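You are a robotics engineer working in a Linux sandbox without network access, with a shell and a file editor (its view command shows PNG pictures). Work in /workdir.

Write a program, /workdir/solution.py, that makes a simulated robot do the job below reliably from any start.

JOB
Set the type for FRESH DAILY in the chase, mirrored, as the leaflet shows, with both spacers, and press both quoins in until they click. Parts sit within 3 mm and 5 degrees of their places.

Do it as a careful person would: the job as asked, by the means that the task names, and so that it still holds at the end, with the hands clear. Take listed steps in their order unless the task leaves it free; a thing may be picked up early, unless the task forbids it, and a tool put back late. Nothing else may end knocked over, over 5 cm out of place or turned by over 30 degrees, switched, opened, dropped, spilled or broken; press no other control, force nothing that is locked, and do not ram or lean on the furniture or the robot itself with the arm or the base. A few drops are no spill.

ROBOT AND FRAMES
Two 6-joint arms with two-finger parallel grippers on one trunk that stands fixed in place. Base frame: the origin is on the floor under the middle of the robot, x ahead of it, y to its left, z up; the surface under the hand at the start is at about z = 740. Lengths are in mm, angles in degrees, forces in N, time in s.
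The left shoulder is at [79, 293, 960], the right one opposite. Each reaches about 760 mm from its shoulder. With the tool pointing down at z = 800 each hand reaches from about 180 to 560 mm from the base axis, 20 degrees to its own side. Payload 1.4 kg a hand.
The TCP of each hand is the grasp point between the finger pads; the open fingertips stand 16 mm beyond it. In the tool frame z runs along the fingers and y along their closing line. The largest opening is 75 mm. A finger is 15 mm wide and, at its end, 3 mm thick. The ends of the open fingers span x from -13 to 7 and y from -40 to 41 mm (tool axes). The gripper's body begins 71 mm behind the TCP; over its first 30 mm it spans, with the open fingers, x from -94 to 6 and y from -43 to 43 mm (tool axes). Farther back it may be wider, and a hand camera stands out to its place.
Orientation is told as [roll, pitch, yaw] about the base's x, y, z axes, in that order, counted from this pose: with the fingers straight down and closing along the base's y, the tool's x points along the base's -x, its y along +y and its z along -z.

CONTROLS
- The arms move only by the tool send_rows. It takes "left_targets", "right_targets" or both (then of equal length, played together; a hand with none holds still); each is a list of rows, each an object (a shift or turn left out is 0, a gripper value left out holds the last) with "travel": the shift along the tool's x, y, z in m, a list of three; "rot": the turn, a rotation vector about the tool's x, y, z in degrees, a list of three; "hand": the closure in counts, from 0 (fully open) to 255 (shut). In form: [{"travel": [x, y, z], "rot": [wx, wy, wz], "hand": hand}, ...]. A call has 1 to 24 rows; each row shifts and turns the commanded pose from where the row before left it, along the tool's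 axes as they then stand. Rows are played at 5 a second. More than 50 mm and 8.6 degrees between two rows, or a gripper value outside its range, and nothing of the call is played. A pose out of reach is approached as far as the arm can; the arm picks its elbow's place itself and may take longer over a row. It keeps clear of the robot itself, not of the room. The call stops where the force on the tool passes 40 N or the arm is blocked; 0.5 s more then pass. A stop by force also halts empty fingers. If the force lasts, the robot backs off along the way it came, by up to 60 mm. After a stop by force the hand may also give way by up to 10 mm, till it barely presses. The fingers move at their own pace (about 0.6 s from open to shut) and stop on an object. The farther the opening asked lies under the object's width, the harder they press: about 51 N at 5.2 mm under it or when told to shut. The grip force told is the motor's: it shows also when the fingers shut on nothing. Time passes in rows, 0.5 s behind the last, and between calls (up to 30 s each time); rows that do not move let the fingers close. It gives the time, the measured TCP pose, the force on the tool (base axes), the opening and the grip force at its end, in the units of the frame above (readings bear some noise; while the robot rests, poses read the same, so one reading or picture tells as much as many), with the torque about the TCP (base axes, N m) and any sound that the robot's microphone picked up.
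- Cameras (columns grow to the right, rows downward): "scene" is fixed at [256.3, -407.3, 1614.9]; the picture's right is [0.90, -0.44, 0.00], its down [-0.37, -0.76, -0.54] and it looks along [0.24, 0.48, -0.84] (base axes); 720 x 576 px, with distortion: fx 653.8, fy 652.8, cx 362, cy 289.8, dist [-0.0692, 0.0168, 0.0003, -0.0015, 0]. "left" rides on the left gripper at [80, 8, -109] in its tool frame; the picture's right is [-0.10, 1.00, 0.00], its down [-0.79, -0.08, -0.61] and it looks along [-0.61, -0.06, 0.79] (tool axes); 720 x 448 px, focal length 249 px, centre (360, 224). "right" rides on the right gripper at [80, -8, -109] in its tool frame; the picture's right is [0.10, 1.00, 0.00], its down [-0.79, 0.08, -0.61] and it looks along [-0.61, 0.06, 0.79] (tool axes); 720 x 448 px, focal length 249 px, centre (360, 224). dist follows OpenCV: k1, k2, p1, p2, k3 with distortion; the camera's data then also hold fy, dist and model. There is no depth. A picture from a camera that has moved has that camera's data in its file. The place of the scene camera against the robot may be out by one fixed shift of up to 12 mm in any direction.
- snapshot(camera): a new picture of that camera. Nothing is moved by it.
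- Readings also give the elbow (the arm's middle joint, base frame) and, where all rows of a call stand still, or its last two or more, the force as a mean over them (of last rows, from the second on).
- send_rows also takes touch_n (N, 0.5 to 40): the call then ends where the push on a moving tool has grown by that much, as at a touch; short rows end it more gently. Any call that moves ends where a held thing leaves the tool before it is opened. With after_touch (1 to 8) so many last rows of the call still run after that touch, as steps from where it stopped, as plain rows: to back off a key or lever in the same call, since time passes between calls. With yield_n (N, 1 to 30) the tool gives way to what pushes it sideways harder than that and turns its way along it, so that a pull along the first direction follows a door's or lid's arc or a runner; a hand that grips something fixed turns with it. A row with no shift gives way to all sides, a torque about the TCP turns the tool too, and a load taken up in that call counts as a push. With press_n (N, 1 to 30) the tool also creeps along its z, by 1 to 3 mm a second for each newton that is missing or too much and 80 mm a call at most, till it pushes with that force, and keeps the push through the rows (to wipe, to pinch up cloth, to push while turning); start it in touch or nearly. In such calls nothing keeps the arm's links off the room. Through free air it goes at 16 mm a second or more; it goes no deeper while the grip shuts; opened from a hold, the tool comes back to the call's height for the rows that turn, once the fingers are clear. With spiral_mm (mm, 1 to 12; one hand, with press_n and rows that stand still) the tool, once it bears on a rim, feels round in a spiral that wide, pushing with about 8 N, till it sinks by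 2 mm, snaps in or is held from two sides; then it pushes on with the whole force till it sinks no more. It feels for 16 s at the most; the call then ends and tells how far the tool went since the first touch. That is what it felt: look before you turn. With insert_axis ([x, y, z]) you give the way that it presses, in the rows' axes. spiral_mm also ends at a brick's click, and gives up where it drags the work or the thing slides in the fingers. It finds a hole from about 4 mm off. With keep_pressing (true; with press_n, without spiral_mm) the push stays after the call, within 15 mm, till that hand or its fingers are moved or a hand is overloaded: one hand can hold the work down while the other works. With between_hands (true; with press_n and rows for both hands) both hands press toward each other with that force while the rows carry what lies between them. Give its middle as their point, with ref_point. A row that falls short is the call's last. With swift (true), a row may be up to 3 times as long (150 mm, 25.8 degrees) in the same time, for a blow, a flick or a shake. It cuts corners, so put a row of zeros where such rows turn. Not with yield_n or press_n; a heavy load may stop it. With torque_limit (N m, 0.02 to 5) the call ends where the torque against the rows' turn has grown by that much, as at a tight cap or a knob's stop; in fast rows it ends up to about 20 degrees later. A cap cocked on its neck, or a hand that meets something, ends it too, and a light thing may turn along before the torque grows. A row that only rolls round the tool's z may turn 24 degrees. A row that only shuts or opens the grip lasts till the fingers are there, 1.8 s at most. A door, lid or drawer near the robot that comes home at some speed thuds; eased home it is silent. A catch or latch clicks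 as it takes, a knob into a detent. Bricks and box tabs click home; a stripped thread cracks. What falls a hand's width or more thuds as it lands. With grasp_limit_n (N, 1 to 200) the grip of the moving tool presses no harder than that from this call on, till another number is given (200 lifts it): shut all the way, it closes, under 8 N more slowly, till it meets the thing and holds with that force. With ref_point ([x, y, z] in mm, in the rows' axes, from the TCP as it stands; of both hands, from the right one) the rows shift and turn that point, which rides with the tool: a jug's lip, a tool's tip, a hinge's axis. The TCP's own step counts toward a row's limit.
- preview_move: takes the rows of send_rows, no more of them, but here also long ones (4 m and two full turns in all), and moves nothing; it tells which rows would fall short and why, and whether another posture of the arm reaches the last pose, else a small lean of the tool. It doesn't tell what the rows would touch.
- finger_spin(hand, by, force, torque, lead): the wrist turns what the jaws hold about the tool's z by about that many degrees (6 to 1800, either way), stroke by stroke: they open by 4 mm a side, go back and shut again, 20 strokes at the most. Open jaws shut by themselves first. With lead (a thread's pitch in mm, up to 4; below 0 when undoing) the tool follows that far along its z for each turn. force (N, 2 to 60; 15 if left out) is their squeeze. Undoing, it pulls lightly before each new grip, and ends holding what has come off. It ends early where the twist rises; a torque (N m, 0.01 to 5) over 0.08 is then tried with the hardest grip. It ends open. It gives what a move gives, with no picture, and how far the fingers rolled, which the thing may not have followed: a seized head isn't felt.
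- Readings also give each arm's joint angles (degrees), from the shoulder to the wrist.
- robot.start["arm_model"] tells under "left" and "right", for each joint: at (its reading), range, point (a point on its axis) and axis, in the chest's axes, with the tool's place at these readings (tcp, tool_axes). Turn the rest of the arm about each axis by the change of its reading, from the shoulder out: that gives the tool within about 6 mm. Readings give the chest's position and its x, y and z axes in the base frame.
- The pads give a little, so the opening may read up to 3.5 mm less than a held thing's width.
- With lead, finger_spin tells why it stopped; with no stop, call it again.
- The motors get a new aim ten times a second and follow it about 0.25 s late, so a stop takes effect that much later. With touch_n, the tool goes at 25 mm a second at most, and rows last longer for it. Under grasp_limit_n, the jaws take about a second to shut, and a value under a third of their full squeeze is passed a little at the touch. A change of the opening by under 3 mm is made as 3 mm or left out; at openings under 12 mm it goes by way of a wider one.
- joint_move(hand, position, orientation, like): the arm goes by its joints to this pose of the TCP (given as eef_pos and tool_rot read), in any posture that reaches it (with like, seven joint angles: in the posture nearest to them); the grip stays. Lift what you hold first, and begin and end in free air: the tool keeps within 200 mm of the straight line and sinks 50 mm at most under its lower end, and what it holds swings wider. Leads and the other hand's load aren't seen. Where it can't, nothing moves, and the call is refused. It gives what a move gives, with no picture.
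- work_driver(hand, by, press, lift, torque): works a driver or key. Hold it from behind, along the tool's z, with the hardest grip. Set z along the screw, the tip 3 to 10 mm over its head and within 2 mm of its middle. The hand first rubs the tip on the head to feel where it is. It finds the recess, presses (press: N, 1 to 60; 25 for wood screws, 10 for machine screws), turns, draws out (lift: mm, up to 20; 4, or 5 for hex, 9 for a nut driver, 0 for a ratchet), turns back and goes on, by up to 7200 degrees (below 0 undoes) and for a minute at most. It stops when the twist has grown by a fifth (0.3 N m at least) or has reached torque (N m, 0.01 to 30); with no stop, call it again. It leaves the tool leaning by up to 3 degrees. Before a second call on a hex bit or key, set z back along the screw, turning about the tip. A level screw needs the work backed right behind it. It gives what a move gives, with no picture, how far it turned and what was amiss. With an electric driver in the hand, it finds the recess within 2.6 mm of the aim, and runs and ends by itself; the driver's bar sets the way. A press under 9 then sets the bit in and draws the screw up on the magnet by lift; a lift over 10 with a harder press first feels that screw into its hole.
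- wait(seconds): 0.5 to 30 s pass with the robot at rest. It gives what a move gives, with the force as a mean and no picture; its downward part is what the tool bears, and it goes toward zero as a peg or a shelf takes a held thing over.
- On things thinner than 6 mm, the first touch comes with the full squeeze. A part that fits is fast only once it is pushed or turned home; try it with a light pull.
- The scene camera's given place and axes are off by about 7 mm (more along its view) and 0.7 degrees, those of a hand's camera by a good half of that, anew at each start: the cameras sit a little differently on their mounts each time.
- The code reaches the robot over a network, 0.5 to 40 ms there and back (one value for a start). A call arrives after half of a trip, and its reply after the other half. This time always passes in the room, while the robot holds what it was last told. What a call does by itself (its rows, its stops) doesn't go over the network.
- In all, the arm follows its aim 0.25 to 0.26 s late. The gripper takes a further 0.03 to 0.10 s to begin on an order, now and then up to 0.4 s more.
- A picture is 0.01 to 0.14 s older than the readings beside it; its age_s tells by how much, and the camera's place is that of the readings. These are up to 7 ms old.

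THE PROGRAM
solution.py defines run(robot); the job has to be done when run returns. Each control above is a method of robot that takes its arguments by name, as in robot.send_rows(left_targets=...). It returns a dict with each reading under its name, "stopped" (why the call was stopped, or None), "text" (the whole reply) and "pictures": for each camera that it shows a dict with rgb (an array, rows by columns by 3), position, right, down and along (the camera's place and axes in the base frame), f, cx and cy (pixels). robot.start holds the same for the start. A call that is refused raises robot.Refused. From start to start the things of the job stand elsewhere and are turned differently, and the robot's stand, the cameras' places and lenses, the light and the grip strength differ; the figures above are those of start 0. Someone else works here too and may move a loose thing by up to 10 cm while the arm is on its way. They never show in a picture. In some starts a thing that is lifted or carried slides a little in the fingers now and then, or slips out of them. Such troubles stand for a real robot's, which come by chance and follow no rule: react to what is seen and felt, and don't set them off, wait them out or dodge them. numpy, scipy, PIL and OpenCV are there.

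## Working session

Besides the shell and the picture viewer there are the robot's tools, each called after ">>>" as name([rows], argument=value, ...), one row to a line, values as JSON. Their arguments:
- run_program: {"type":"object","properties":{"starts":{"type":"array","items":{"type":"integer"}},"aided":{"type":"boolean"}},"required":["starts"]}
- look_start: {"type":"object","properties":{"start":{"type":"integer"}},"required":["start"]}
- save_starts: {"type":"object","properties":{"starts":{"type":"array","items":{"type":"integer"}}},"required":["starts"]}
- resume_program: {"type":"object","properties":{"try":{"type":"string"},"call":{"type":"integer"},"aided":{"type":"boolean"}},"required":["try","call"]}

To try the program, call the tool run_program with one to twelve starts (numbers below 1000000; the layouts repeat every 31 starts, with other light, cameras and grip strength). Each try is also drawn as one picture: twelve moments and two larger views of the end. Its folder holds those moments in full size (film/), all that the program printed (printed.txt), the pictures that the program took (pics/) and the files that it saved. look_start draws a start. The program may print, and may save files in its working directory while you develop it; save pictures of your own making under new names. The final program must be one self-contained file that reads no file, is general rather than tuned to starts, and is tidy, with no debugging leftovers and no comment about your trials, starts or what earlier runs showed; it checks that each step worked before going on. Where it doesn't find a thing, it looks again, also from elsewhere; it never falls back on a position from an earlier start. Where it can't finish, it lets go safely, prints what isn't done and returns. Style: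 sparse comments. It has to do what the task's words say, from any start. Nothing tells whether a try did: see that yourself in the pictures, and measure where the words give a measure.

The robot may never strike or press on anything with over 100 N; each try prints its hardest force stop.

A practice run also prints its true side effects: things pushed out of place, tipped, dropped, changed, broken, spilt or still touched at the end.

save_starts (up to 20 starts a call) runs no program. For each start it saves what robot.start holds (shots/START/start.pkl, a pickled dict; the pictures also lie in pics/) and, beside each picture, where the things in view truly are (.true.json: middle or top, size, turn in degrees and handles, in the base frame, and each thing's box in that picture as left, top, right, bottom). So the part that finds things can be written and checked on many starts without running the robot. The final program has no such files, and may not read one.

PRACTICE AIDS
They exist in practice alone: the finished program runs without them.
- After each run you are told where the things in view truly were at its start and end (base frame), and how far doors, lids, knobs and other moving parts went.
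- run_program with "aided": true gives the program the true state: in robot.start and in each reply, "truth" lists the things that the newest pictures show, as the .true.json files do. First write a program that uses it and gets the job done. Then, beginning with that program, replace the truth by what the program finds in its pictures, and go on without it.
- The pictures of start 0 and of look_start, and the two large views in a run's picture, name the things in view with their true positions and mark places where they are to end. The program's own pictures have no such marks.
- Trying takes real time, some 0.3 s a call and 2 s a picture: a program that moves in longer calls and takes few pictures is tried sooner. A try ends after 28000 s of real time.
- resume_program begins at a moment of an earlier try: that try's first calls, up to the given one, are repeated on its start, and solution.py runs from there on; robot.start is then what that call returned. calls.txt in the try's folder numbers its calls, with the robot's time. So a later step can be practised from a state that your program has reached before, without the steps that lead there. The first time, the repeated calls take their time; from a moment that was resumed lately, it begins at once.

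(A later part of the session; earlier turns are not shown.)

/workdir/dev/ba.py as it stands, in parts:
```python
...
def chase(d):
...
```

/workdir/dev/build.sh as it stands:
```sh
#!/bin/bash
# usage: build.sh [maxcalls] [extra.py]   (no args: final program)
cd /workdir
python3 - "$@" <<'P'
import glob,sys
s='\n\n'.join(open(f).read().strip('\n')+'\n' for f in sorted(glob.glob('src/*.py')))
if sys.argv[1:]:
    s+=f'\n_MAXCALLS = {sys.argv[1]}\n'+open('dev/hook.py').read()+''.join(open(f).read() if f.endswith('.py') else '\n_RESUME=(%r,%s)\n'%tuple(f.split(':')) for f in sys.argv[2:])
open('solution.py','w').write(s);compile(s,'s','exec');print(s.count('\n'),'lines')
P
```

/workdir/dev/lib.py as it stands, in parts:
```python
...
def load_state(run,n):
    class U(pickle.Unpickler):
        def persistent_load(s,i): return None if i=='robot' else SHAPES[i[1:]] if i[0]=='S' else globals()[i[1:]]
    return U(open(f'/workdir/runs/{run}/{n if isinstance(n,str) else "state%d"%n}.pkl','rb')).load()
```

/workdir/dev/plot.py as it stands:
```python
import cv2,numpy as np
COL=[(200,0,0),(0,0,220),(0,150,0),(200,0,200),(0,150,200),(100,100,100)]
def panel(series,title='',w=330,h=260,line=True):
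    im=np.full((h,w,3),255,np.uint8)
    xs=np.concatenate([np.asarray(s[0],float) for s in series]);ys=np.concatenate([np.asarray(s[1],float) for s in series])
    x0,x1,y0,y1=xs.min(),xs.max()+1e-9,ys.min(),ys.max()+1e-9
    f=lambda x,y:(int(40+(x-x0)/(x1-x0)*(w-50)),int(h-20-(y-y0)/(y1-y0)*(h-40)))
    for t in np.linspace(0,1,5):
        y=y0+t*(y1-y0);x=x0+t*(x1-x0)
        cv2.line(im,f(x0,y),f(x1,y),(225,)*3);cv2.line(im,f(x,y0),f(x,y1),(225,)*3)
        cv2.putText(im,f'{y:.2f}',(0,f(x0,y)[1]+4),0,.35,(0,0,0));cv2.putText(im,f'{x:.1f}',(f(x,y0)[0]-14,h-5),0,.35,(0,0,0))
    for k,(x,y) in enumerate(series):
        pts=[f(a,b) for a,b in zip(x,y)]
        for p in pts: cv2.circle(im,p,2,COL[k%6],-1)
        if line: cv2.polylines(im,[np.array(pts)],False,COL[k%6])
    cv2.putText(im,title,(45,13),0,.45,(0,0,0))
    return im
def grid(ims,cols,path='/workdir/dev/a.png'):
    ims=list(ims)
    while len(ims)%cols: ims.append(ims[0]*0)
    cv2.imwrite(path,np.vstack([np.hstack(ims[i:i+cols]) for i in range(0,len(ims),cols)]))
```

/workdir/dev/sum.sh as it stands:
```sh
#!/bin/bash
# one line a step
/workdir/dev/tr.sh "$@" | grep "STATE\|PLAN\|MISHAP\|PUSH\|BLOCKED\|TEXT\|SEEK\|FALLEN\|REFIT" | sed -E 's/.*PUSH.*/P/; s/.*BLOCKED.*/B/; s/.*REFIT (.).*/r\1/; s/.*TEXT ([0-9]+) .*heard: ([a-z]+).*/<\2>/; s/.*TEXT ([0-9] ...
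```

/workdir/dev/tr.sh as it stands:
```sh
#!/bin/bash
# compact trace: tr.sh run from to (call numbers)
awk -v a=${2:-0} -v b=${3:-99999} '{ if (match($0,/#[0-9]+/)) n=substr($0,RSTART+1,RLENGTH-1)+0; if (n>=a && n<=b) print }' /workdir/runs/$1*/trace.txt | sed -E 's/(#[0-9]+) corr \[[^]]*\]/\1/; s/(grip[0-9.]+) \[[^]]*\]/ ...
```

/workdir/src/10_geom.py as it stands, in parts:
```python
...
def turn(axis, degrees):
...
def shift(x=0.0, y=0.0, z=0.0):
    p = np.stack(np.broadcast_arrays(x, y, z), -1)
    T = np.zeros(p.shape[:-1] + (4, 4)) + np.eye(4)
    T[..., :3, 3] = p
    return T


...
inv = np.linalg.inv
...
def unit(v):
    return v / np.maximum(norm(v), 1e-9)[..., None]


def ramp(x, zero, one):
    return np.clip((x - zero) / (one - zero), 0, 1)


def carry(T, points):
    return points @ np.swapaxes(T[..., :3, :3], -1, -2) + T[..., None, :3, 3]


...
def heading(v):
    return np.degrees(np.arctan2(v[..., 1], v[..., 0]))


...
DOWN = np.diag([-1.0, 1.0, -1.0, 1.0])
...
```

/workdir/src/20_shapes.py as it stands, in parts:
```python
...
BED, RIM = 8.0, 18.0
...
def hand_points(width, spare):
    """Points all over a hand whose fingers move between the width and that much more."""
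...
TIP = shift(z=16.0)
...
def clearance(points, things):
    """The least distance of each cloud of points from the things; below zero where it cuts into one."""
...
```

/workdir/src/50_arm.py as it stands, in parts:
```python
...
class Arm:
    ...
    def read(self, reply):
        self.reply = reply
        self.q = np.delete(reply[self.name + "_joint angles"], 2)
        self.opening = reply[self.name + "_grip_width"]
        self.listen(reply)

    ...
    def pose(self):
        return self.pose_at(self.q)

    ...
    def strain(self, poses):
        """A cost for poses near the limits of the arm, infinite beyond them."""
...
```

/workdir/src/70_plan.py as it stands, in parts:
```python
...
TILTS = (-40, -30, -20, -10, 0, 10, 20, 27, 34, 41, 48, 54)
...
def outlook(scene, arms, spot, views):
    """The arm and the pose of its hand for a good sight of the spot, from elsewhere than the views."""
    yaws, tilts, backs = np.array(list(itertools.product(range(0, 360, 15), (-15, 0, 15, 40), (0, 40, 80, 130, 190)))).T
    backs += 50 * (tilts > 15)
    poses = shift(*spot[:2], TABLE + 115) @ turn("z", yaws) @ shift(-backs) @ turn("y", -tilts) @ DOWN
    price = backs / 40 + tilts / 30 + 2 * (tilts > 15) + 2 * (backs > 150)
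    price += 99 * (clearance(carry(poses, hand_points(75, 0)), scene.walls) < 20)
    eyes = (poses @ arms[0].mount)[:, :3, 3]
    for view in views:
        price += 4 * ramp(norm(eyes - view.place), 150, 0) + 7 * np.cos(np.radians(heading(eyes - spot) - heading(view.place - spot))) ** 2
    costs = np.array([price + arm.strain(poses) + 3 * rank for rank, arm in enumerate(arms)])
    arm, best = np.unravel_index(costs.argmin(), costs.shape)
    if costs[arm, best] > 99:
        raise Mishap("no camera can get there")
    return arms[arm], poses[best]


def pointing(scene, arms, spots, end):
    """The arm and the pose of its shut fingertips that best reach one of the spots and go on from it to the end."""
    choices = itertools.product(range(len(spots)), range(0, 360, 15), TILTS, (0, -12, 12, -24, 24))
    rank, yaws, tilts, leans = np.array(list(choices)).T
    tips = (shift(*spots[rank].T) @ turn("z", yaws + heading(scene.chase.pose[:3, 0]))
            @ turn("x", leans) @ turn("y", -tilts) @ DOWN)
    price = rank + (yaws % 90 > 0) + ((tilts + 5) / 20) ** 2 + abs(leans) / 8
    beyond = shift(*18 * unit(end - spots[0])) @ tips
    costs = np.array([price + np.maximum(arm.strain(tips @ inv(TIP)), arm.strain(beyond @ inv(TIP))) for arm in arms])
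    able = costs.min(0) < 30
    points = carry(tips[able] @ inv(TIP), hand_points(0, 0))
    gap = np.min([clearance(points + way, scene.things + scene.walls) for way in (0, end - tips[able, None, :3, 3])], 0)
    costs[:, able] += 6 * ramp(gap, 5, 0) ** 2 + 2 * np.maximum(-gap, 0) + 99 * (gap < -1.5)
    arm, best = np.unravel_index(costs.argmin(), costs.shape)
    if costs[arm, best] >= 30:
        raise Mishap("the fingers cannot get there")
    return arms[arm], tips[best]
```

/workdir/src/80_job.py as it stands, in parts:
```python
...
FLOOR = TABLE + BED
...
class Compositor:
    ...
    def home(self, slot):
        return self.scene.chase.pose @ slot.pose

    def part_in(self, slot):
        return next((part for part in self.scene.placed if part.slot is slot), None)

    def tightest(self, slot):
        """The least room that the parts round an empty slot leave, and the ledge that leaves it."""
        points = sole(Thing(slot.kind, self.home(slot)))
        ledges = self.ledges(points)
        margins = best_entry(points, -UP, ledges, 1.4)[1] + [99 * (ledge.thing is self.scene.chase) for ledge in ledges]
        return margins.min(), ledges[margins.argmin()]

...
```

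View /workdir/runs/035_start144/film.png

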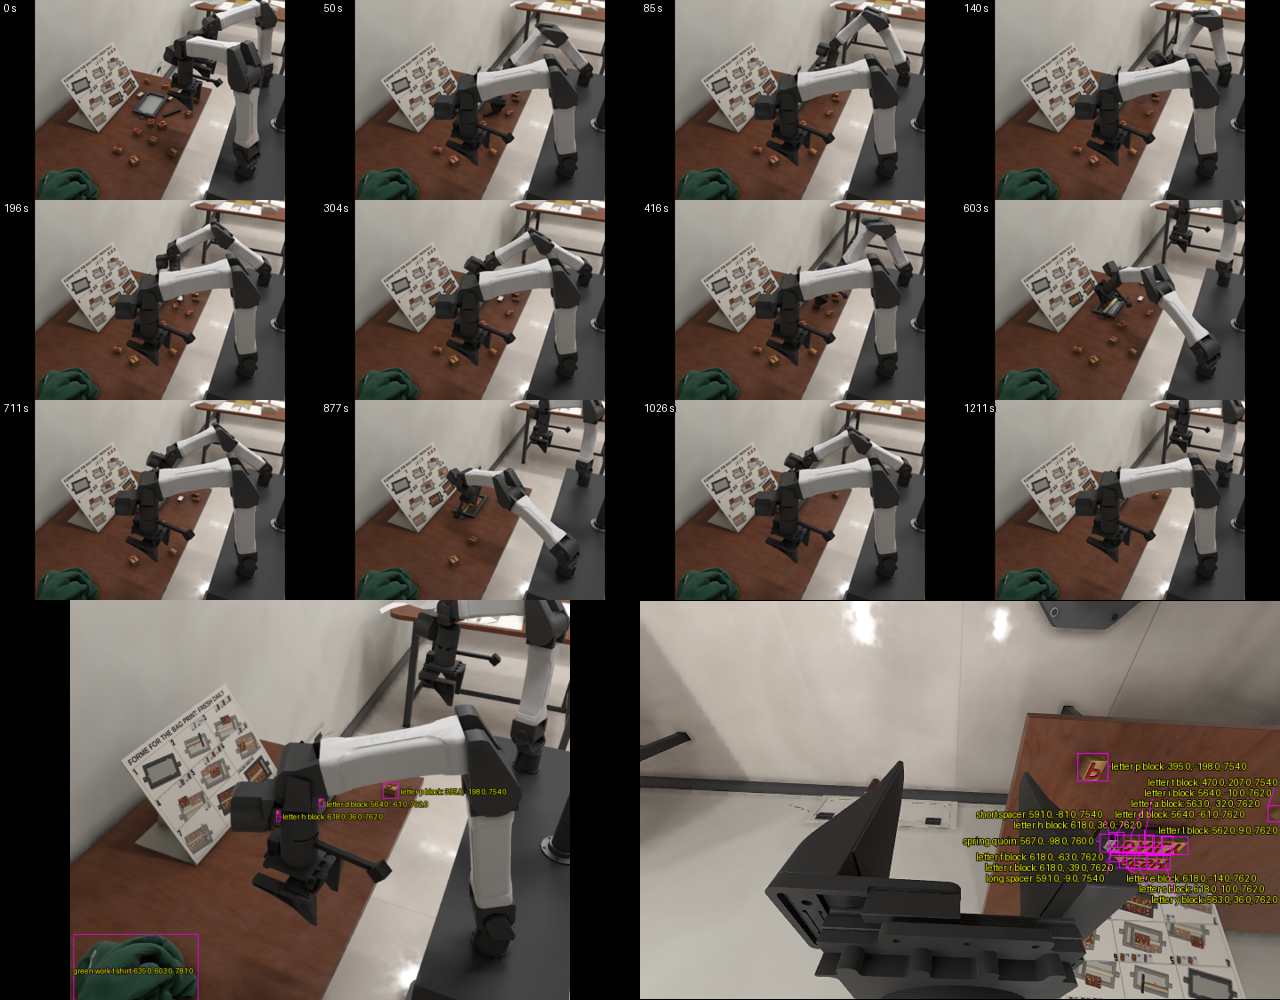

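```bash
cd /workdir && W=170 dev/sum.sh 035_start144; cat dev/t2.sh dev/tq.py dev/show2.py
```

```text
2 
22 
22 short spacer rw14 27>27 448,-10>580,-73 SEEK-SEAT s True 
67 long spacer rw18 -20>-20/12 490,-163>576,- SEEK-SEAT l True 
101 ASIDE quoin rw44 48>48 671,-67>450,-130 
128 !! step the fingers cannot get there 
132 !! step the fingers cannot get there 
136 !! step the fingers cannot get there 
140 !! step the fingers cannot get there 
144 F rw22 48>48 702,-201>450,-60 ; rw22 41>41 450,-60>607,-53 
176 F rw22 41>41 450,-58>607,-53 B B B B !! step F would not go in 
307 F rw22 38/3>41 608,-48>607,-53 B B B B B !! step F would not go in 
437 ASIDE F rw22 40/2>41 608,-49>450,-60 
453 !! step the fingers cannot get there 
457 !! step the fingers cannot get there 
461 F rw22 41>41 447,-60>607,-53 B 
516 R lw36 0>0 534,195>390,150 ; rw26 41>41 390,150>606,-29 
546 R rw26 41>41 386,151>606,-29 rs 
590 E rw24 48>48 582,-204>604,-4 
625 S lw24 41>41 505,110>603,20 
673 H lw28 41>41 554,326>601,46 B 
735 P rl 
755 D rw27 27>27 366,-40>552,-54 
792 A lw30 34>34 449,101>550,-25 rD 
842 I rw15 34>34 373,-159>549,-2 
878 P rs rD 
902 L lw36 41>41 333,232>548,15 
949 Y lw30 27>27 461,345>546,42 rs 
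1000 quoin rw38 41>-37/12 452,-132>450,-130 ; rw18 34>34 450,-130>604,-88 
1031 quoin rw18 34>34 450,-128>604,-88 P P <snap> P 
1082 P 
1099 quoin rw38 0>0 505,-279>500,-260 ; rw38 41>-37/12 500,-260>500,-260 ; rw18 27>27 500,-260>558,-91 
1125 quoin rw38 41>-37/12 499,-260>500,-250 ; rw18 27>27 500,-250>558,-91 
1152 quoin rw18 27>27 498,-252>558,-91 P P P P P P <snap> P rE 
1240
#!/bin/bash
/workdir/dev/tr.sh "$@" | paste -sd' ' | sed -E 's/ (#|PLAN|SET|MISHAP|TEXT|PUSH|BLOCKED)/\n\1/g; s/ch(\.[0-9]+)\/[0-9]+/c\1/g; s/grip\./g./g' | tr -s ' ' | cut -c1-${W:-140}
from lib import *
run,kind,a,b=sys.argv[1],sys.argv[2],int(sys.argv[3]),int(sys.argv[4])
V=pickle.load(open(f'runs/{run}/log.pkl','rb'))['V']
for l in V:
    if a<=l['n']<=b and l['truth'] and (l['tag']=='look' or sys.argv[5:]):
        tr=l['truth'][0]; tr=tr['things'] if isinstance(tr,dict) and 'things' in tr else tr
        if isinstance(tr,dict): tr=sum((v['things'] if isinstance(v,dict) else v for v in tr.values()),[])
        print(l['n'],l['tag'],'TRUE',[(t['centre'],t['yaw'],t['tilt']) for t in tr if kind_of(t['name'])==kind],'EST',[(p[:3,3].round().tolist(),p[2,:3].round(1).tolist(),round(float(s),2)) for k,p,s,_ in l['things'] if k==kind])
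from lib import *
# show2.py scale x0 y0 x1 y1 run:n1,n2 run:n ...
a=[float(x) for x in sys.argv[1:6]];ims=[]
for s in sys.argv[6:]:
    r,ns=s.split(':');run,=glob.glob(f'/workdir/runs/{r}');ns=[int(n) for n in ns.split(',')]
    for l,v,ts in load_views(run,lambda l:l['n'] in ns):
        im=draw(v,ts+v.riders[1:],a[0],a[1:]).copy();cv2.putText(im,str(l['n']),(5,20),0,.6,(255,255,0),2);ims.append(im)
grid(ims,min(len(ims),max(1,1500//ims[0].shape[1])))
```

```bash
cd /workdir && python3 dev/tq.py 035_start144 quoin 1236 1244; python3 dev/tq.py 035_start144 "long spacer" 90 145 | cut -c1-200;  python3 dev/tq.py 035_start144 "short spacer" 55 145 | cut -c1-200; grep -n "^SET" runs/035_start144/trace.txt | head -14 | cut -c1-200; ls runs/035_start144/pics | tail -4
```

```text
1240 look TRUE [([613.0, -98.0, 760.0], 90.0, 0), ([567.0, -98.0, 760.0], -90.0, 0)] EST [([605.0, -89.0, 760.0], [0.0, 0.0, 1.0], 0.88), ([562.0, -92.0, 760.0], [0.0, 0.0, 1.0], 0.59)]
1243 look TRUE [([613.0, -98.0, 760.0], 90.0, 0), ([567.0, -98.0, 760.0], -90.0, 0)] EST [([605.0, -89.0, 760.0], [-0.0, 0.0, 1.0], 0.93), ([559.0, -92.0, 760.0], [-0.0, -0.0, 1.0], 0.91)]
97 look TRUE [([592.0, -9.0, 754.0], -88.0, 0)] EST [([578.0, -1.0, 754.0], [0.0, 0.0, 1.0], 0.38)]
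101 look TRUE [([592.0, -9.0, 754.0], -88.0, 0)] EST [([578.0, -1.0, 754.0], [-0.0, 0.0, 1.0], 0.95)]
104 look TRUE [([592.0, -9.0, 754.0], -88.0, 0)] EST [([578.0, -1.0, 754.0], [-0.0, 0.0, 1.0], 0.94)]
118 look TRUE [([592.0, -9.0, 754.0], -88.0, 0)] EST [([578.0, -1.0, 754.0], [-0.0, 0.0, 1.0], 0.86)]
128 look TRUE [([592.0, -9.0, 754.0], -88.0, 0)] EST [([578.0, -1.0, 754.0], [-0.0, 0.0, 1.0], 0.96)]
132 look TRUE [([592.0, -9.0, 754.0], -88.0, 0)] EST [([578.0, -1.0, 754.0], [-0.0, 0.0, 1.0], 0.96)]
136 look TRUE [([592.0, -9.0, 754.0], -88.0, 0)] EST [([578.0, -1.0, 754.0], [-0.0, 0.0, 1.0], 0.96)]
140 look TRUE [([592.0, -9.0, 754.0], -88.0, 0)] EST [([578.0, -1.0, 754.0], [-0.0, 0.0, 1.0], 0.95)]
144 look TRUE [([592.0, -9.0, 754.0], -88.0, 0)] EST [([578.0, -1.0, 754.0], [-0.0, 0.0, 1.0], 0.95)]
64 look TRUE [([590.0, -82.0, 754.0], -90.0, 0)] EST [([581.0, -74.0, 754.0], [0.0, 0.0, 1.0], 0.81)]
67 look TRUE [([590.0, -82.0, 754.0], -90.0, 0)] EST [([580.0, -74.0, 754.0], [0.0, 0.0, 1.0], 0.85)]
71 look TRUE [([590.0, -82.0, 754.0], -90.0, 0)] EST [([580.0, -74.0, 754.0], [0.0, 0.0, 1.0], 0.0)]
81 look TRUE [([590.0, -82.0, 754.0], -90.0, 0)] EST [([580.0, -74.0, 754.0], [0.0, 0.0, 1.0], 0.8)]
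97 look TRUE [([590.0, -82.0, 754.0], -90.0, 0)] EST [([580.0, -74.0, 754.0], [0.0, 0.0, 1.0], 0.85)]
101 look TRUE [([590.0, -82.0, 754.0], -90.0, 0)] EST [([580.0, -74.0, 754.0], [0.0, -0.0, 1.0], 0.77)]
104 look TRUE [([590.0, -82.0, 754.0], -90.0, 0)] EST [([580.0, -74.0, 754.0], [0.0, -0.0, 1.0], 0.74)]
118 look TRUE [([590.0, -82.0, 754.0], -90.0, 0)] EST [([580.0, -74.0, 754.0], [0.0, -0.0, 1.0], 0.0)]
128 look TRUE [([590.0, -82.0, 754.0], -90.0, 0)] EST [([580.0, -74.0, 754.0], [0.0, -0.0, 1.0], 0.68)]
132 look TRUE [([590.0, -82.0, 754.0], -90.0, 0)] EST [([580.0, -74.0, 754.0], [0.0, -0.0, 1.0], 0.64)]
136 look TRUE [([590.0, -82.0, 754.0], -90.0, 0)] EST [([580.0, -74.0, 754.0], [0.0, -0.0, 1.0], 0.72)]
140 look TRUE [([590.0, -82.0, 754.0], -90.0, 0)] EST [([580.0, -74.0, 754.0], [0.0, -0.0, 1.0], 0.71)]
144 look TRUE [([590.0, -82.0, 754.0], -90.0, 0)] EST [([580.0, -74.0, 754.0], [0.0, -0.0, 1.0], 0.68)]
44:SET s[ -0.9 -53.7   0.2]8
68:SET s[ -0.6 -53.8  -0.1]9 l[ 1.2 19.1  1.7]9
254:SET s[ -0.6 -54.    0.2]6 l[ 1.1 18.5  1.4]7
390:SET s[ -0.6 -54.    0.3]6 l[ 0.8 18.4  0.8]7
459:SET s[ -0.7 -54.    0.3]7 l[-1.2 18.3 -0.1]7 F[ 27.5 -35.8   0.6]8
517:SET s[ -0.7 -54.    0.3]1 l[-2.1 17.7 -0.9]7 F[ 28.7 -35.7   1.5]7 R[ 26.9 -10.4  -0.1]7
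545:SET s[ -0.7 -53.9   0.4]7 l[-2.7 18.5 -1.6]7 F[ 28.3 -35.9   1. ]7 R[ 27.  -11.9   0.2]7 E[26.4 14.9  1.6]6
584:SET s[ -0.7 -53.5   0.3]6 l[-6.1 19.2 -4.3]5 F[ 27.9 -35.4   1. ]7 R[ 26.6 -11.7  -0.2]8 E[27.5 13.9  0.5]7 S[27.6 37.7  0.1]7
640:SET s[ -0.3 -53.8   0.8]9 l[-6.2 19.7 -4.9]8 F[ 27.9 -35.9   1.5]7 R[ 26.6 -12.    0.7]8 E[27.4 12.9  0.7]8 S[27.6 37.5  0.9]8 H[27.5 64.7  0.8]8
653:SET s[ -0.6 -54.5   0.3]9 l[ 0.4 18.3  0.4]9 F[ 28.4 -35.8   0.8]7 R[ 27.8 -11.6   1.2]8 E[27.7 12.9  1. ]6 S[27.7 37.7  1.3]6 H[27.5 65.   0.5]8
683:SET s[ -1.1 -54.    0.1]8 l[ 0.  18.6  0.5]7 F[ 28.2 -35.9   0.8]7 R[ 27.6 -11.7   0.8]8 E[27.9 13.5  0.7]8 S[27.7 37.8  1.2]8 H[27.8 64.9  0.6]8 D[-27.6 -33.5   0.5]8
725:SET s[ -1.3 -53.7   0.1]8 l[-0.4 18.8  0.2]7 F[ 28.3 -35.4   0.7]7 R[ 27.9 -11.6   1. ]8 E[27.9 13.5  1. ]7 S[27.9 37.8  1.1]7 H[27.8 64.8  0.3]8 D[-27.4 -33.6   0.5]7 A[-27.6  -4.7   0.7]8
753:SET s[ -1.2 -53.6   0.1]9 l[-0.5 18.9  0. ]7 F[ 28.2 -35.3   0.8]7 R[ 27.8 -11.5   1.1]8 E[27.9 13.5  1. ]8 S[27.9 37.8  1.3]8 H[27.7 64.9  0.2]8 D[-27.4 -33.7   0.4]7 A[-28.6  -5.2   0.4]8 I[-28.
771:SET s[  0.  -53.4   0. ]5 l[ 0.1 19.7 -0.1]8 F[ 27.9 -35.7   0.9]7 R[ 27.6 -11.3   0.9]8 E[27.6 14.   0.7]7 S[27.7 37.8  1.7]8 H[27.5 64.9  0.4]8 D[-27.1 -33.9  -0.2]8 A[-27.6  -5.4  -0. ]8 I[-26.
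997_left.json
997_left.png
999_left.json
999_left.png
```

```bash
cd /workdir && cat > dev/tpoke2.py <<'P'
from lib import *
c=load_state('035_start144',128); sc=c.scene
slot=next(s for s in c.slots if not c.part_in(s)); room,ledge=c.tightest(slot); print(slot.kind,room,ledge.thing.kind,ledge.top-FLOOR,RIM-BED)
middle=c.home(slot)[:,3]; face=ledge.sides[np.argmax(ledge.sides@middle)]
for z in (5,7,9):
  for gap in (6,9,12):
    touch=np.r_[middle[:2]-(face@middle)*face[:2],FLOOR+z]; spots=np.array([touch+gap*face[:3]])
    for e in (4,8):
        end=touch+min(e,gap-1)*face[:3]
        choices = itertools.product(range(len(spots)), range(0, 360, 15), TILTS, (0, -12, 12, -24, 24))
        rank, yaws, tilts, leans = np.array(list(choices)).T
        tips = (shift(*spots[rank].T) @ turn("z", yaws + heading(sc.chase.pose[:3, 0])) @ turn("x", leans) @ turn("y", -tilts) @ DOWN)
        price = rank + (yaws % 90 > 0) + ((tilts + 5) / 20) ** 2 + abs(leans) / 8
        beyond = shift(*18 * unit(end - spots[0])) @ tips
        costs = np.array([price + np.maximum(arm.strain(tips @ inv(TIP)), arm.strain(beyond @ inv(TIP))) for arm in c.arms])
        able = costs.min(0) < 30
        points = carry(tips[able] @ inv(TIP), hand_points(0, 0))
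        g = np.array([clearance(points + way, sc.things + sc.walls) for way in (0, end - tips[able, None, :3, 3])])
        i=g.min(0).argmax(); j=g[0].argmax()
        print(z,gap,e,able.sum(),'best',g[:,i].round(1),yaws[able][i],tilts[able][i],leans[able][i],costs.min(0)[able][i].round(1),'| start only',g[:,j].round(1),yaws[able][j],tilts[able][j],leans[able][j],costs.min(0)[able][j].round(1))
P
python3 dev/tpoke2.py; grep -n "def push" -A32 src/50_arm.py; grep -n "def hand_points" -A16 src/*.py | cut -d- -f3- ; grep -n "def clearance" -A12 src/*.py | cut -d- -f3-
```

```text
F -0.7960763495626679 long spacer 12.89951382167817 10.0
5 6 4 266 best [-0.7 -1.3] 90 34 -12 22.5 | start only [-0.4 -2.2] 255 54 24 20.5
5 6 8 266 best [-0.8 -0.8] 270 48 12 20.6 | start only [-0.4 -1.2] 255 54 24 20.5
5 9 4 259 best [-0.7 -1.3] 90 34 -12 25.5 | start only [ 1.9 -1.8] 270 48 12 23.3
5 9 8 259 best [1.9 0.9] 270 48 12 23.3 | start only [1.9 0.9] 270 48 12 23.3
5 12 4 246 best [ 3.3 -1.8] 270 48 12 26.0 | start only [ 3.8 -2.6] 270 54 12 19.3
5 12 8 246 best [3.3 0.9] 270 48 12 26.0 | start only [3.8 0.4] 270 54 12 19.3
7 6 4 266 best [-0.2 -1. ] 90 41 -12 17.6 | start only [ 0.2 -1.8] 270 48 12 20.7
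7 6 8 266 best [-0.2 -0.2] 90 41 -12 17.6 | start only [ 0.2 -0.8] 270 48 12 20.7
7 9 4 259 best [-0.2 -1. ] 90 41 -12 20.4 | start only [ 2.3 -1.5] 270 54 12 16.7
7 9 8 259 best [1.6 1.6] 255 54 24 23.1 | start only [2.3 1.3] 270 54 12 16.7
7 12 4 246 best [-0.2 -1. ] 90 41 -12 23.4 | start only [ 4.8 -1.8] 270 48 12 26.0
7 12 8 246 best [4.4 1.6] 255 54 24 25.8 | start only [4.8 1.2] 270 48 12 26.0
9 6 4 265 best [ 0.4 -0.5] 90 41 -12 17.6 | start only [ 1. -1.] 255 54 24 20.4
9 6 8 265 best [0.3 0.3] 90 34 -12 22.7 | start only [1. 0.] 255 54 24 20.4
9 9 4 259 best [ 0.8 -0.5] 90 41 -12 20.5 | start only [ 3.2 -0.6] 270 48 12 23.3
9 9 8 259 best [3.2 2.2] 270 48 12 23.3 | start only [3.2 2.2] 270 48 12 23.3
9 12 4 246 best [ 0.9 -0.5] 90 41 -12 23.5 | start only [ 4.9 -0.6] 270 48 12 26.0
9 12 8 246 best [4.9 2.2] 270 48 12 26.0 | start only [4.9 2.2] 270 48 12 26.0
165:    def push(self, force, way=np.zeros(3)):
166-        """Go on by the way and push with the fingertips, bearing down enough to keep them from rising; then ease off."""
167-        slopes = self.slopes(self.pose @ TIP)[:3]
168-        rise = slopes @ (slopes[2] / JOINT_STIFFNESS)
169-        force = force - max(0, rise @ force / rise[2]) * UP
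170-        give = force @ slopes / JOINT_STIFFNESS + self.joints(shift(*way) @ self.pose)[0] - self.q
171-        start = self.q + self.lead(give * (abs(give) > 0.2))
172-        shares = np.linspace(0, 1, 3 + int(norm(force) / 3 + norm(way) / 5))
173-        try:
174-            self.play([start + share * give for share in (*shares, 1)])
175-        except Mishap as mishap:
176-            if "blocked" not in str(mishap):
177-                raise
178-        self.play([self.q + self.neutral])
179-
180-    def trim(self, pivot, target, weights):
181-        """Bring a frame that rides with the hand nearer to the target, by the joints that do it most surely."""
182-        slopes = (weights @ self.slopes(pivot)) * JOINT_SETS[:, None]
183-        error = weights @ between(pivot, target)
184-        normal = np.swapaxes(slopes, 1, 2) @ slopes
185-        changes = np.linalg.solve(normal + 0.05 * np.eye(6), (error @ slopes)[..., None])
186-        scatter = np.minimum(LEAST_SCATTER + 0.35 * abs(changes[..., 0]), MOST_SCATTER)
187-        costs = norm((slopes @ changes)[..., 0] - error) ** 2 + (np.einsum("sjj->sj", normal) * scatter ** 2).sum(1)
188-        self.jog(changes[costs.argmin(), :, 0])
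189-
190-    def set_opening(self, width):
191-        self.play([self.q + self.neutral])
192-        self.play([self.command], hand=int(round(255 * np.clip(1 - width / 75, 0, 1))))
src/20_shapes.py:178:def hand_points(width, spare):
    """Points all over a hand whose fingers move between the width and that much more."""
    points = []
    for z in (16, 14, 12, 9, 6, 2, -3, -9, -16, -25, -35, -46, -58):
        front, back, pad, outside = (np.interp(-z, -FINGER[:, 0], column) for column in FINGER.T[1:])
        for x, y in itertools.product(np.linspace(front, back, 3 if z > 10 else 5), (pad, outside + spare / 2)):
            points += [(x, width / 2 + y, z), (x, -width / 2 - y, z)]
    return np.vstack([points, HAND_BODY, HAND_TIPS])


TIP = shift(z=16.0)
CAMERA_BOX = np.array(list(itertools.product((-14, 14), (-22, 0, 22), (3, -26)))) @ turn("y", -37.6)[:3, :3].T + (80, 0, -109)
HAND_TIPS = np.vstack([CAMERA_BOX, CORNERS * (45, 45, 60) + (-44, 0, -170), [(-94, 43, -71), (-94, -43, -71)]])
HAND_BODY = np.array(list(itertools.product((-94, 7), range(-48, 49, 16), (-71, -100))))
PLATE_EDGE = np.array([146.0, 861.0])  # x and z of the front edge of the plate that carries the arms


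src/20_shapes.py:204:def clearance(points, things):
    """The least distance of each cloud of points from the things; below zero where it cuts into one."""
    least = np.full(points.shape[:-2], 99.0)
    flat = points.reshape(-1, 3).astype(np.float32)
    for thing in things:
        local = carry(inv(thing.pose).astype(np.float32), flat)
        near = np.flatnonzero((abs(local) < thing.shape.half + 30).all(1))
        for planes in thing.shape.solids:
            gaps = (planes[:, :3] @ local[near].T + planes[:, 3:]).max(0)
            np.minimum.at(least.reshape(-1), near // points.shape[-2], gaps)
    return least
```

```bash
cd /workdir && sed -i 's/    if costs\[arm, best\] >= 30:/    if costs[arm, best] >= 40:/' src/70_plan.py && python3 - <<'P'
s=open('/workdir/src/70_plan.py').read()
a="    costs[:, able] += 6 * ramp(gap, 5, 0) ** 2 + 2 * np.maximum(-gap, 0) + 99 * (gap < -1.5)\n"
assert a in s
s=s.replace("    able = costs.min(0) < 30\n","    costs[costs > 30] = np.inf\n    able = np.isfinite(costs).any(0)\n").replace("    if costs[arm, best] >= 40:\n","    if costs[arm, best] > 99:\n")
open('/workdir/src/70_plan.py','w').write(s)
P
tail -19 src/70_plan.py; bash dev/build.sh 330 035_start144:128
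```

```text
def pointing(scene, arms, spots, end):
    """The arm and the pose of its shut fingertips that best reach one of the spots and go on from it to the end."""
    choices = itertools.product(range(len(spots)), range(0, 360, 15), TILTS, (0, -12, 12, -24, 24))
    rank, yaws, tilts, leans = np.array(list(choices)).T
    tips = (shift(*spots[rank].T) @ turn("z", yaws + heading(scene.chase.pose[:3, 0]))
            @ turn("x", leans) @ turn("y", -tilts) @ DOWN)
    price = rank + (yaws % 90 > 0) + ((tilts + 5) / 20) ** 2 + abs(leans) / 8
    beyond = shift(*18 * unit(end - spots[0])) @ tips
    costs = np.array([price + np.maximum(arm.strain(tips @ inv(TIP)), arm.strain(beyond @ inv(TIP))) for arm in arms])
    costs[costs > 30] = np.inf
    able = np.isfinite(costs).any(0)
    points = carry(tips[able] @ inv(TIP), hand_points(0, 0))
    gap = np.min([clearance(points + way, scene.things + scene.walls) for way in (0, end - tips[able, None, :3, 3])], 0)
    costs[:, able] += 6 * ramp(gap, 5, 0) ** 2 + 2 * np.maximum(-gap, 0) + 99 * (gap < -1.5)
    arm, best = np.unravel_index(costs.argmin(), costs.shape)
    if costs[arm, best] > 99:
        raise Mishap("the fingers cannot get there")
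    return arms[arm], tips[best]
2245 lines
```

>>> resume_program(try="035_start144", call=128, aided=true)

```text
start 144: the program ran to its end; ended at 371 s after 202 calls; force stops 0; side effects: none; picture: runs/036_start144/film.png
truly, at the start (base frame, mm): letter f block middle [704.0, -215.0, 754.0], turned 79.0 degrees; letter r block middle [559.0, 189.0, 754.0], turned 78.0 degrees; letter e block middle [583.0, -211.0, 754.0], turned -77.0 degrees; letter s block middle [525.0, 106.0, 754.0], turned 20.0 degrees; letter h block middle [586.0, 320.0, 754.0], turned 98.0 degrees; letter d block middle [378.0, -36.0, 754.0], turned -24.0 degrees; letter a block middle [469.0, 99.0, 754.0], turned 143.0 degrees; letter i block middle [378.0, -156.0, 754.0], turned 95.0 degrees; letter l block middle [361.0, 238.0, 754.0], turned 75.0 degrees; letter y block middle [494.0, 344.0, 754.0], turned -120.0 degrees; long spacer middle [495.0, -166.0, 746.0], turned -110.0 degrees; short spacer middle [462.0, -12.0, 746.0], turned -38.0 degrees; spring quoin middle [681.0, -80.0, 749.0], turned -13.0 degrees; spring quoin middle [502.0, -284.0, 749.0], turned -103.0 degrees; letter p block middle [395.0, -198.0, 754.0], turned -90.0 degrees; letter t block middle [470.0, 207.0, 754.0], turned -96.0 degrees
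truly, at the end (base frame, mm): letter f block middle [614.0, -64.0, 762.0], turned -90.0 degrees; letter r block middle [615.0, -40.0, 762.0], turned -90.0 degrees; letter e block middle [583.0, -211.0, 754.0], turned -77.0 degrees; letter h block middle [586.0, 320.0, 754.0], turned 98.0 degrees; letter d block middle [378.0, -36.0, 754.0], turned -24.0 degrees; letter a block middle [469.0, 99.0, 754.0], turned 143.0 degrees; letter i block middle [378.0, -156.0, 754.0], turned 95.0 degrees; letter l block middle [361.0, 238.0, 754.0], turned 75.0 degrees; letter y block middle [494.0, 344.0, 754.0], turned -120.0 degrees; long spacer middle [588.0, -9.0, 754.0], turned -92.0 degrees; short spacer middle [590.0, -82.0, 754.0], turned -90.0 degrees; spring quoin middle [460.0, -133.0, 749.0], turned -3.0 degrees; spring quoin middle [502.0, -284.0, 749.0], turned -103.0 degrees; letter p block middle [395.0, -198.0, 754.0], turned -90.0 degrees; leaflet middle [829.0, 48.0, 873.0], turned -90.0 degrees; green work t-shirt middle [635.0, 603.0, 781.0], its own corners (two of the hem, then the upper outer ends) [[499.0, 647.0, 742.0], [635.0, 621.0, 741.0], [549.0, 526.0, 743.0], [565.0, 681.0, 741.0]], the middle of its top edge [774.0, 594.0, 749.0], 13% lying open
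Trying again: the picture does not show what it should
stopped by limit
cpu 15
```

```bash
cd /workdir; W=170 dev/sum.sh 036_start144; grep "^SET" runs/036_start144/trace.txt | cut -c1-200; grep -n -B8 "MISHAP" runs/036_start144/trace.txt | cut -c1-170; grep -n -B6 "MISHAP" runs/034_start210/trace.txt | cut -c1-170
```

```text
128 !! track the picture does not show what it should rs 
141 F rw22 48>48 702,-201>450,-60 ; rw22 41>41 450,-60>607,-53 
173 F rw22 41>41 450,-61>607,-53 
215 R lw36 0>0 534,195>390,150 ; rw26 41>41 390,150>606,-29 
245 R rw26 41>41 388,150>606,-29 rR 
285 P rR 
303 E rw24 48>48 579,-199>604,-4
SET s[  0.4 -55.4   0.1]6 l[-0.3 18.7 -0.1]9
SET s[  0.4 -54.1   0.3]7 l[-1.9 18.2 -0.9]7 F[ 27.7 -35.2   1.1]8
SET s[  0.4 -54.    0.5]7 l[-2.3 18.5 -1.9]7 F[ 25.3 -35.    0.9]7 R[27.3 -4.3 -5.2]8
SET s[ -0.6 -53.4   0.2]7 l[-3.2 19.1 -2. ]8 F[ 24.3 -35.7   1.4]6 R[ 24.4 -12.    0.2]8
1-STATE 128
2-  #133 look right t=158 corr [-6.4 -0.9 -1.5  0.  -0.5  0.2] c9 n 14
3-    #135 corr [ 1.2 -1.   0.1 -0.1  0.8  0.1] ch0.89/249
4-   steer miss 0.7 [-1.4 -0.4  1.6 -0.1 -0.3 -0.2]
5:  MISHAP in track the picture does not show what it should
163-    #226 corr [-0.3 -0.8  0.3 -0.  -0.1 -0.2] ch0.75/243 grip0.55 [-0.  0.  0.] at [26.9 15.4 17.1 -0.3  0.6  0.5] F [-2.  2. -0.]
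164-      jog [0.  1.1 0.  0.  0.  0. ] [ 0.1  0.8  0.1 -0.4  0.1  0. ]
165-    #228 corr [ 0.8  0.7  1.  -0.  -0.   0.1] ch0.79/248 grip0.55 [-0.1 -0.1  0.4] at [26.1 16.4 10.2  0.1  1.3  0.5] F [-7.  5.  3.]
166-      jog [0.  0.7 0.  0.  0.  0. ] [0.  0.7 0.  0.  0.  0. ]
167-    #230 corr [-0.1  0.1 -0.7 -0.1  0.1  0. ] ch0.85/237 grip0.48 [-0.1 -0.  -0.4] at [24.1 17.8  2.3  0.4  1.6  0.6] F [-4.  4.  2.]
168-      jog [ 0.   0.   0.  -1.3 -0.3 -0.5] [-0.1 -0.1 -0.1 -1.  -0.2 -0.7]
169:  MISHAP in track the picture does not show what it should
```

```bash
cd /workdir; ls runs/036_start144/pics | head -12; python3 - <<'P'
import glob,cv2,numpy as np,json
a=sorted(glob.glob('runs/036_start144/pics/*right.png'),key=lambda f:int(f.split('/')[-1].split('_')[0]))[:5]
print(a)
fs=a[2:4]+glob.glob('runs/034_start210/pics/230_*.png')+glob.glob('runs/034_start210/pics/232_*.png')
print(fs)
ims=[cv2.imread(f) for f in fs]
for f in fs:
    j=json.load(open(f[:-3]+'json')); print(f,{k:j[k] for k in j if k in('age_s','position')})
cv2.imwrite('dev/a.png',np.vstack([np.hstack(ims[:2]),np.hstack(ims[2:4])]))
P
```

```text
152_right.json
152_right.png
158_right.json
158_right.png
160_right.json
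160_right.png
162_right.json
162_right.png
167_right.json
167_right.png
170_right.json
170_right.png
['runs/036_start144/pics/152_right.png', 'runs/036_start144/pics/158_right.png', 'runs/036_start144/pics/160_right.png', 'runs/036_start144/pics/162_right.png', 'runs/036_start144/pics/167_right.png']
['runs/036_start144/pics/160_right.png', 'runs/036_start144/pics/162_right.png', 'runs/034_start210/pics/232_left.png']
runs/036_start144/pics/160_right.png {'position': [624.1, -196.0, 827.1], 'age_s': 0.102}
runs/036_start144/pics/162_right.png {'position': [628.7, -192.4, 829.5], 'age_s': 0.107}
runs/034_start210/pics/232_left.png {'position': [296.3, -111.8, 894.7], 'age_s': 0.026}Traceback (most recent call last):
  File "<stdin>", line 9, in <module>
    return _nx.concatenate(arrs, 0, dtype=dtype, casting=casting)
           ~~~~~~~~~~~~~~~^^^^^^^^^^^^^^^^^^^^^^^^^^^^^^^^^^^^^^^
ValueError: all the input array dimensions except for the concatenation axis must match exactly, but along dimension 1, the array at index 0 has size 1440 and the array at index 1 has size 720
```

View /workdir/dev/a.png

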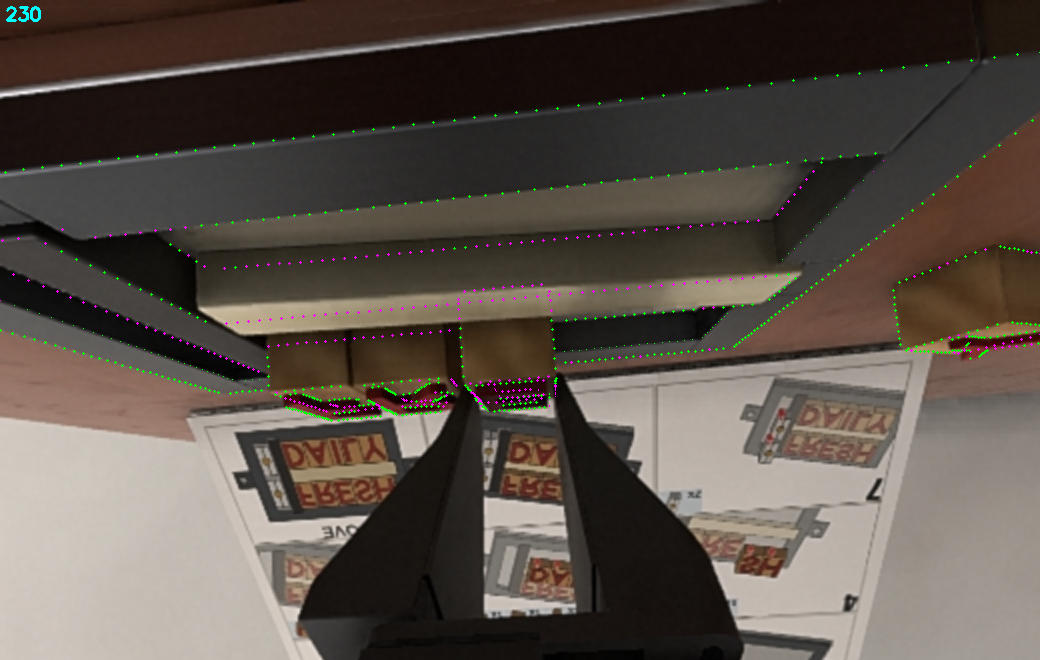

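```bash
cd /workdir && sed -n 1,14p runs/036_start144/calls.txt | cut -c1-120; grep -E "^ *(230|231|232|233)\b" runs/034_start210/calls.txt | cut -c1-120; grep -E "^ *(133|134|135|136|137|138)\b" runs/036_start144/calls.txt | cut -c1-120; grep -n "def load_views" -A22 dev/lib.py
```

```text
1 0.8 s joint_move
2 1.5 s joint_move
3 4.8 s send_rows
4 5.6 s joint_move
5 7.9 s send_rows
6 7.9 s snapshot
7 10.7 s send_rows
8 10.7 s snapshot
9 14.5 s send_rows
10 14.6 s snapshot
11 17.7 s send_rows
12 17.7 s snapshot
13 21.7 s send_rows
14 22.5 s joint_move
230 265.2 s snapshot
231 266.4 s send_rows
232 266.4 s snapshot
233 267.5 s send_rows
133 157.6 s snapshot
134 160.5 s send_rows
135 160.5 s snapshot
136 162.1 s send_rows
137 162.1 s snapshot
138 163.9 s send_rows
34:def load_views(run,keep=lambda l:True):
35-    """(log entry, View, things) for each logged picture"""
36-    V=pickle.load(open(f'{run}/log.pkl','rb'))['V'];snaps=[int(l.split()[0]) for l in open(f'{run}/calls.txt') if 'snapshot' in l]
37-    files=[f for f in sorted(glob.glob(f'{run}/pics/*.png'),key=lambda f:int(os.path.basename(f).split('_')[0])) if not os.path.basename(f).startswith('000')]
38-    byn=dict(zip(snaps,files))
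39-    for l in V:
40-        if not keep(l) or l['n'] not in byn: continue
41-        f=byn[l['n']];p=json.load(open(f[:-4]+'.json'));p['rgb']=cv2.imread(f)[...,::-1].copy()
42-        v=View(p,l['balance']);v.read=v.pose;v.pose=l['pose'];v.riders=[Thing('hand',l['pose']@inv(l['mount']),hand_shape(l['opening']))]
43-        if l['held']: v.riders.append(Thing(*l['held']))
44-        yield l,v,[Thing(k,T) for k,T,*_ in l['things']]
45-def truth_of(l):
46-    if not l['truth']: return []
47-    tr=l['truth'][0]; tr=tr['things'] if isinstance(tr,dict) and 'things' in tr else tr
48-    return sum((v['things'] if isinstance(v,dict) else v for v in tr.values()),[]) if isinstance(tr,dict) else tr
49-def true_chase(s):
50-    L=true_layout(s); return ([t.place+[195.3,170,-14] for t in L if t.kind=='P']+[t.place+[120.3,-235,-14] for t in L if t.kind=='T'])[0]
51-def load_state(run,n):
52-    class U(pickle.Unpickler):
53-        def persistent_load(s,i): return None if i=='robot' else SHAPES[i[1:]] if i[0]=='S' else globals()[i[1:]]
54-    return U(open(f'/workdir/runs/{run}/{n if isinstance(n,str) else "state%d"%n}.pkl','rb')).load()
```

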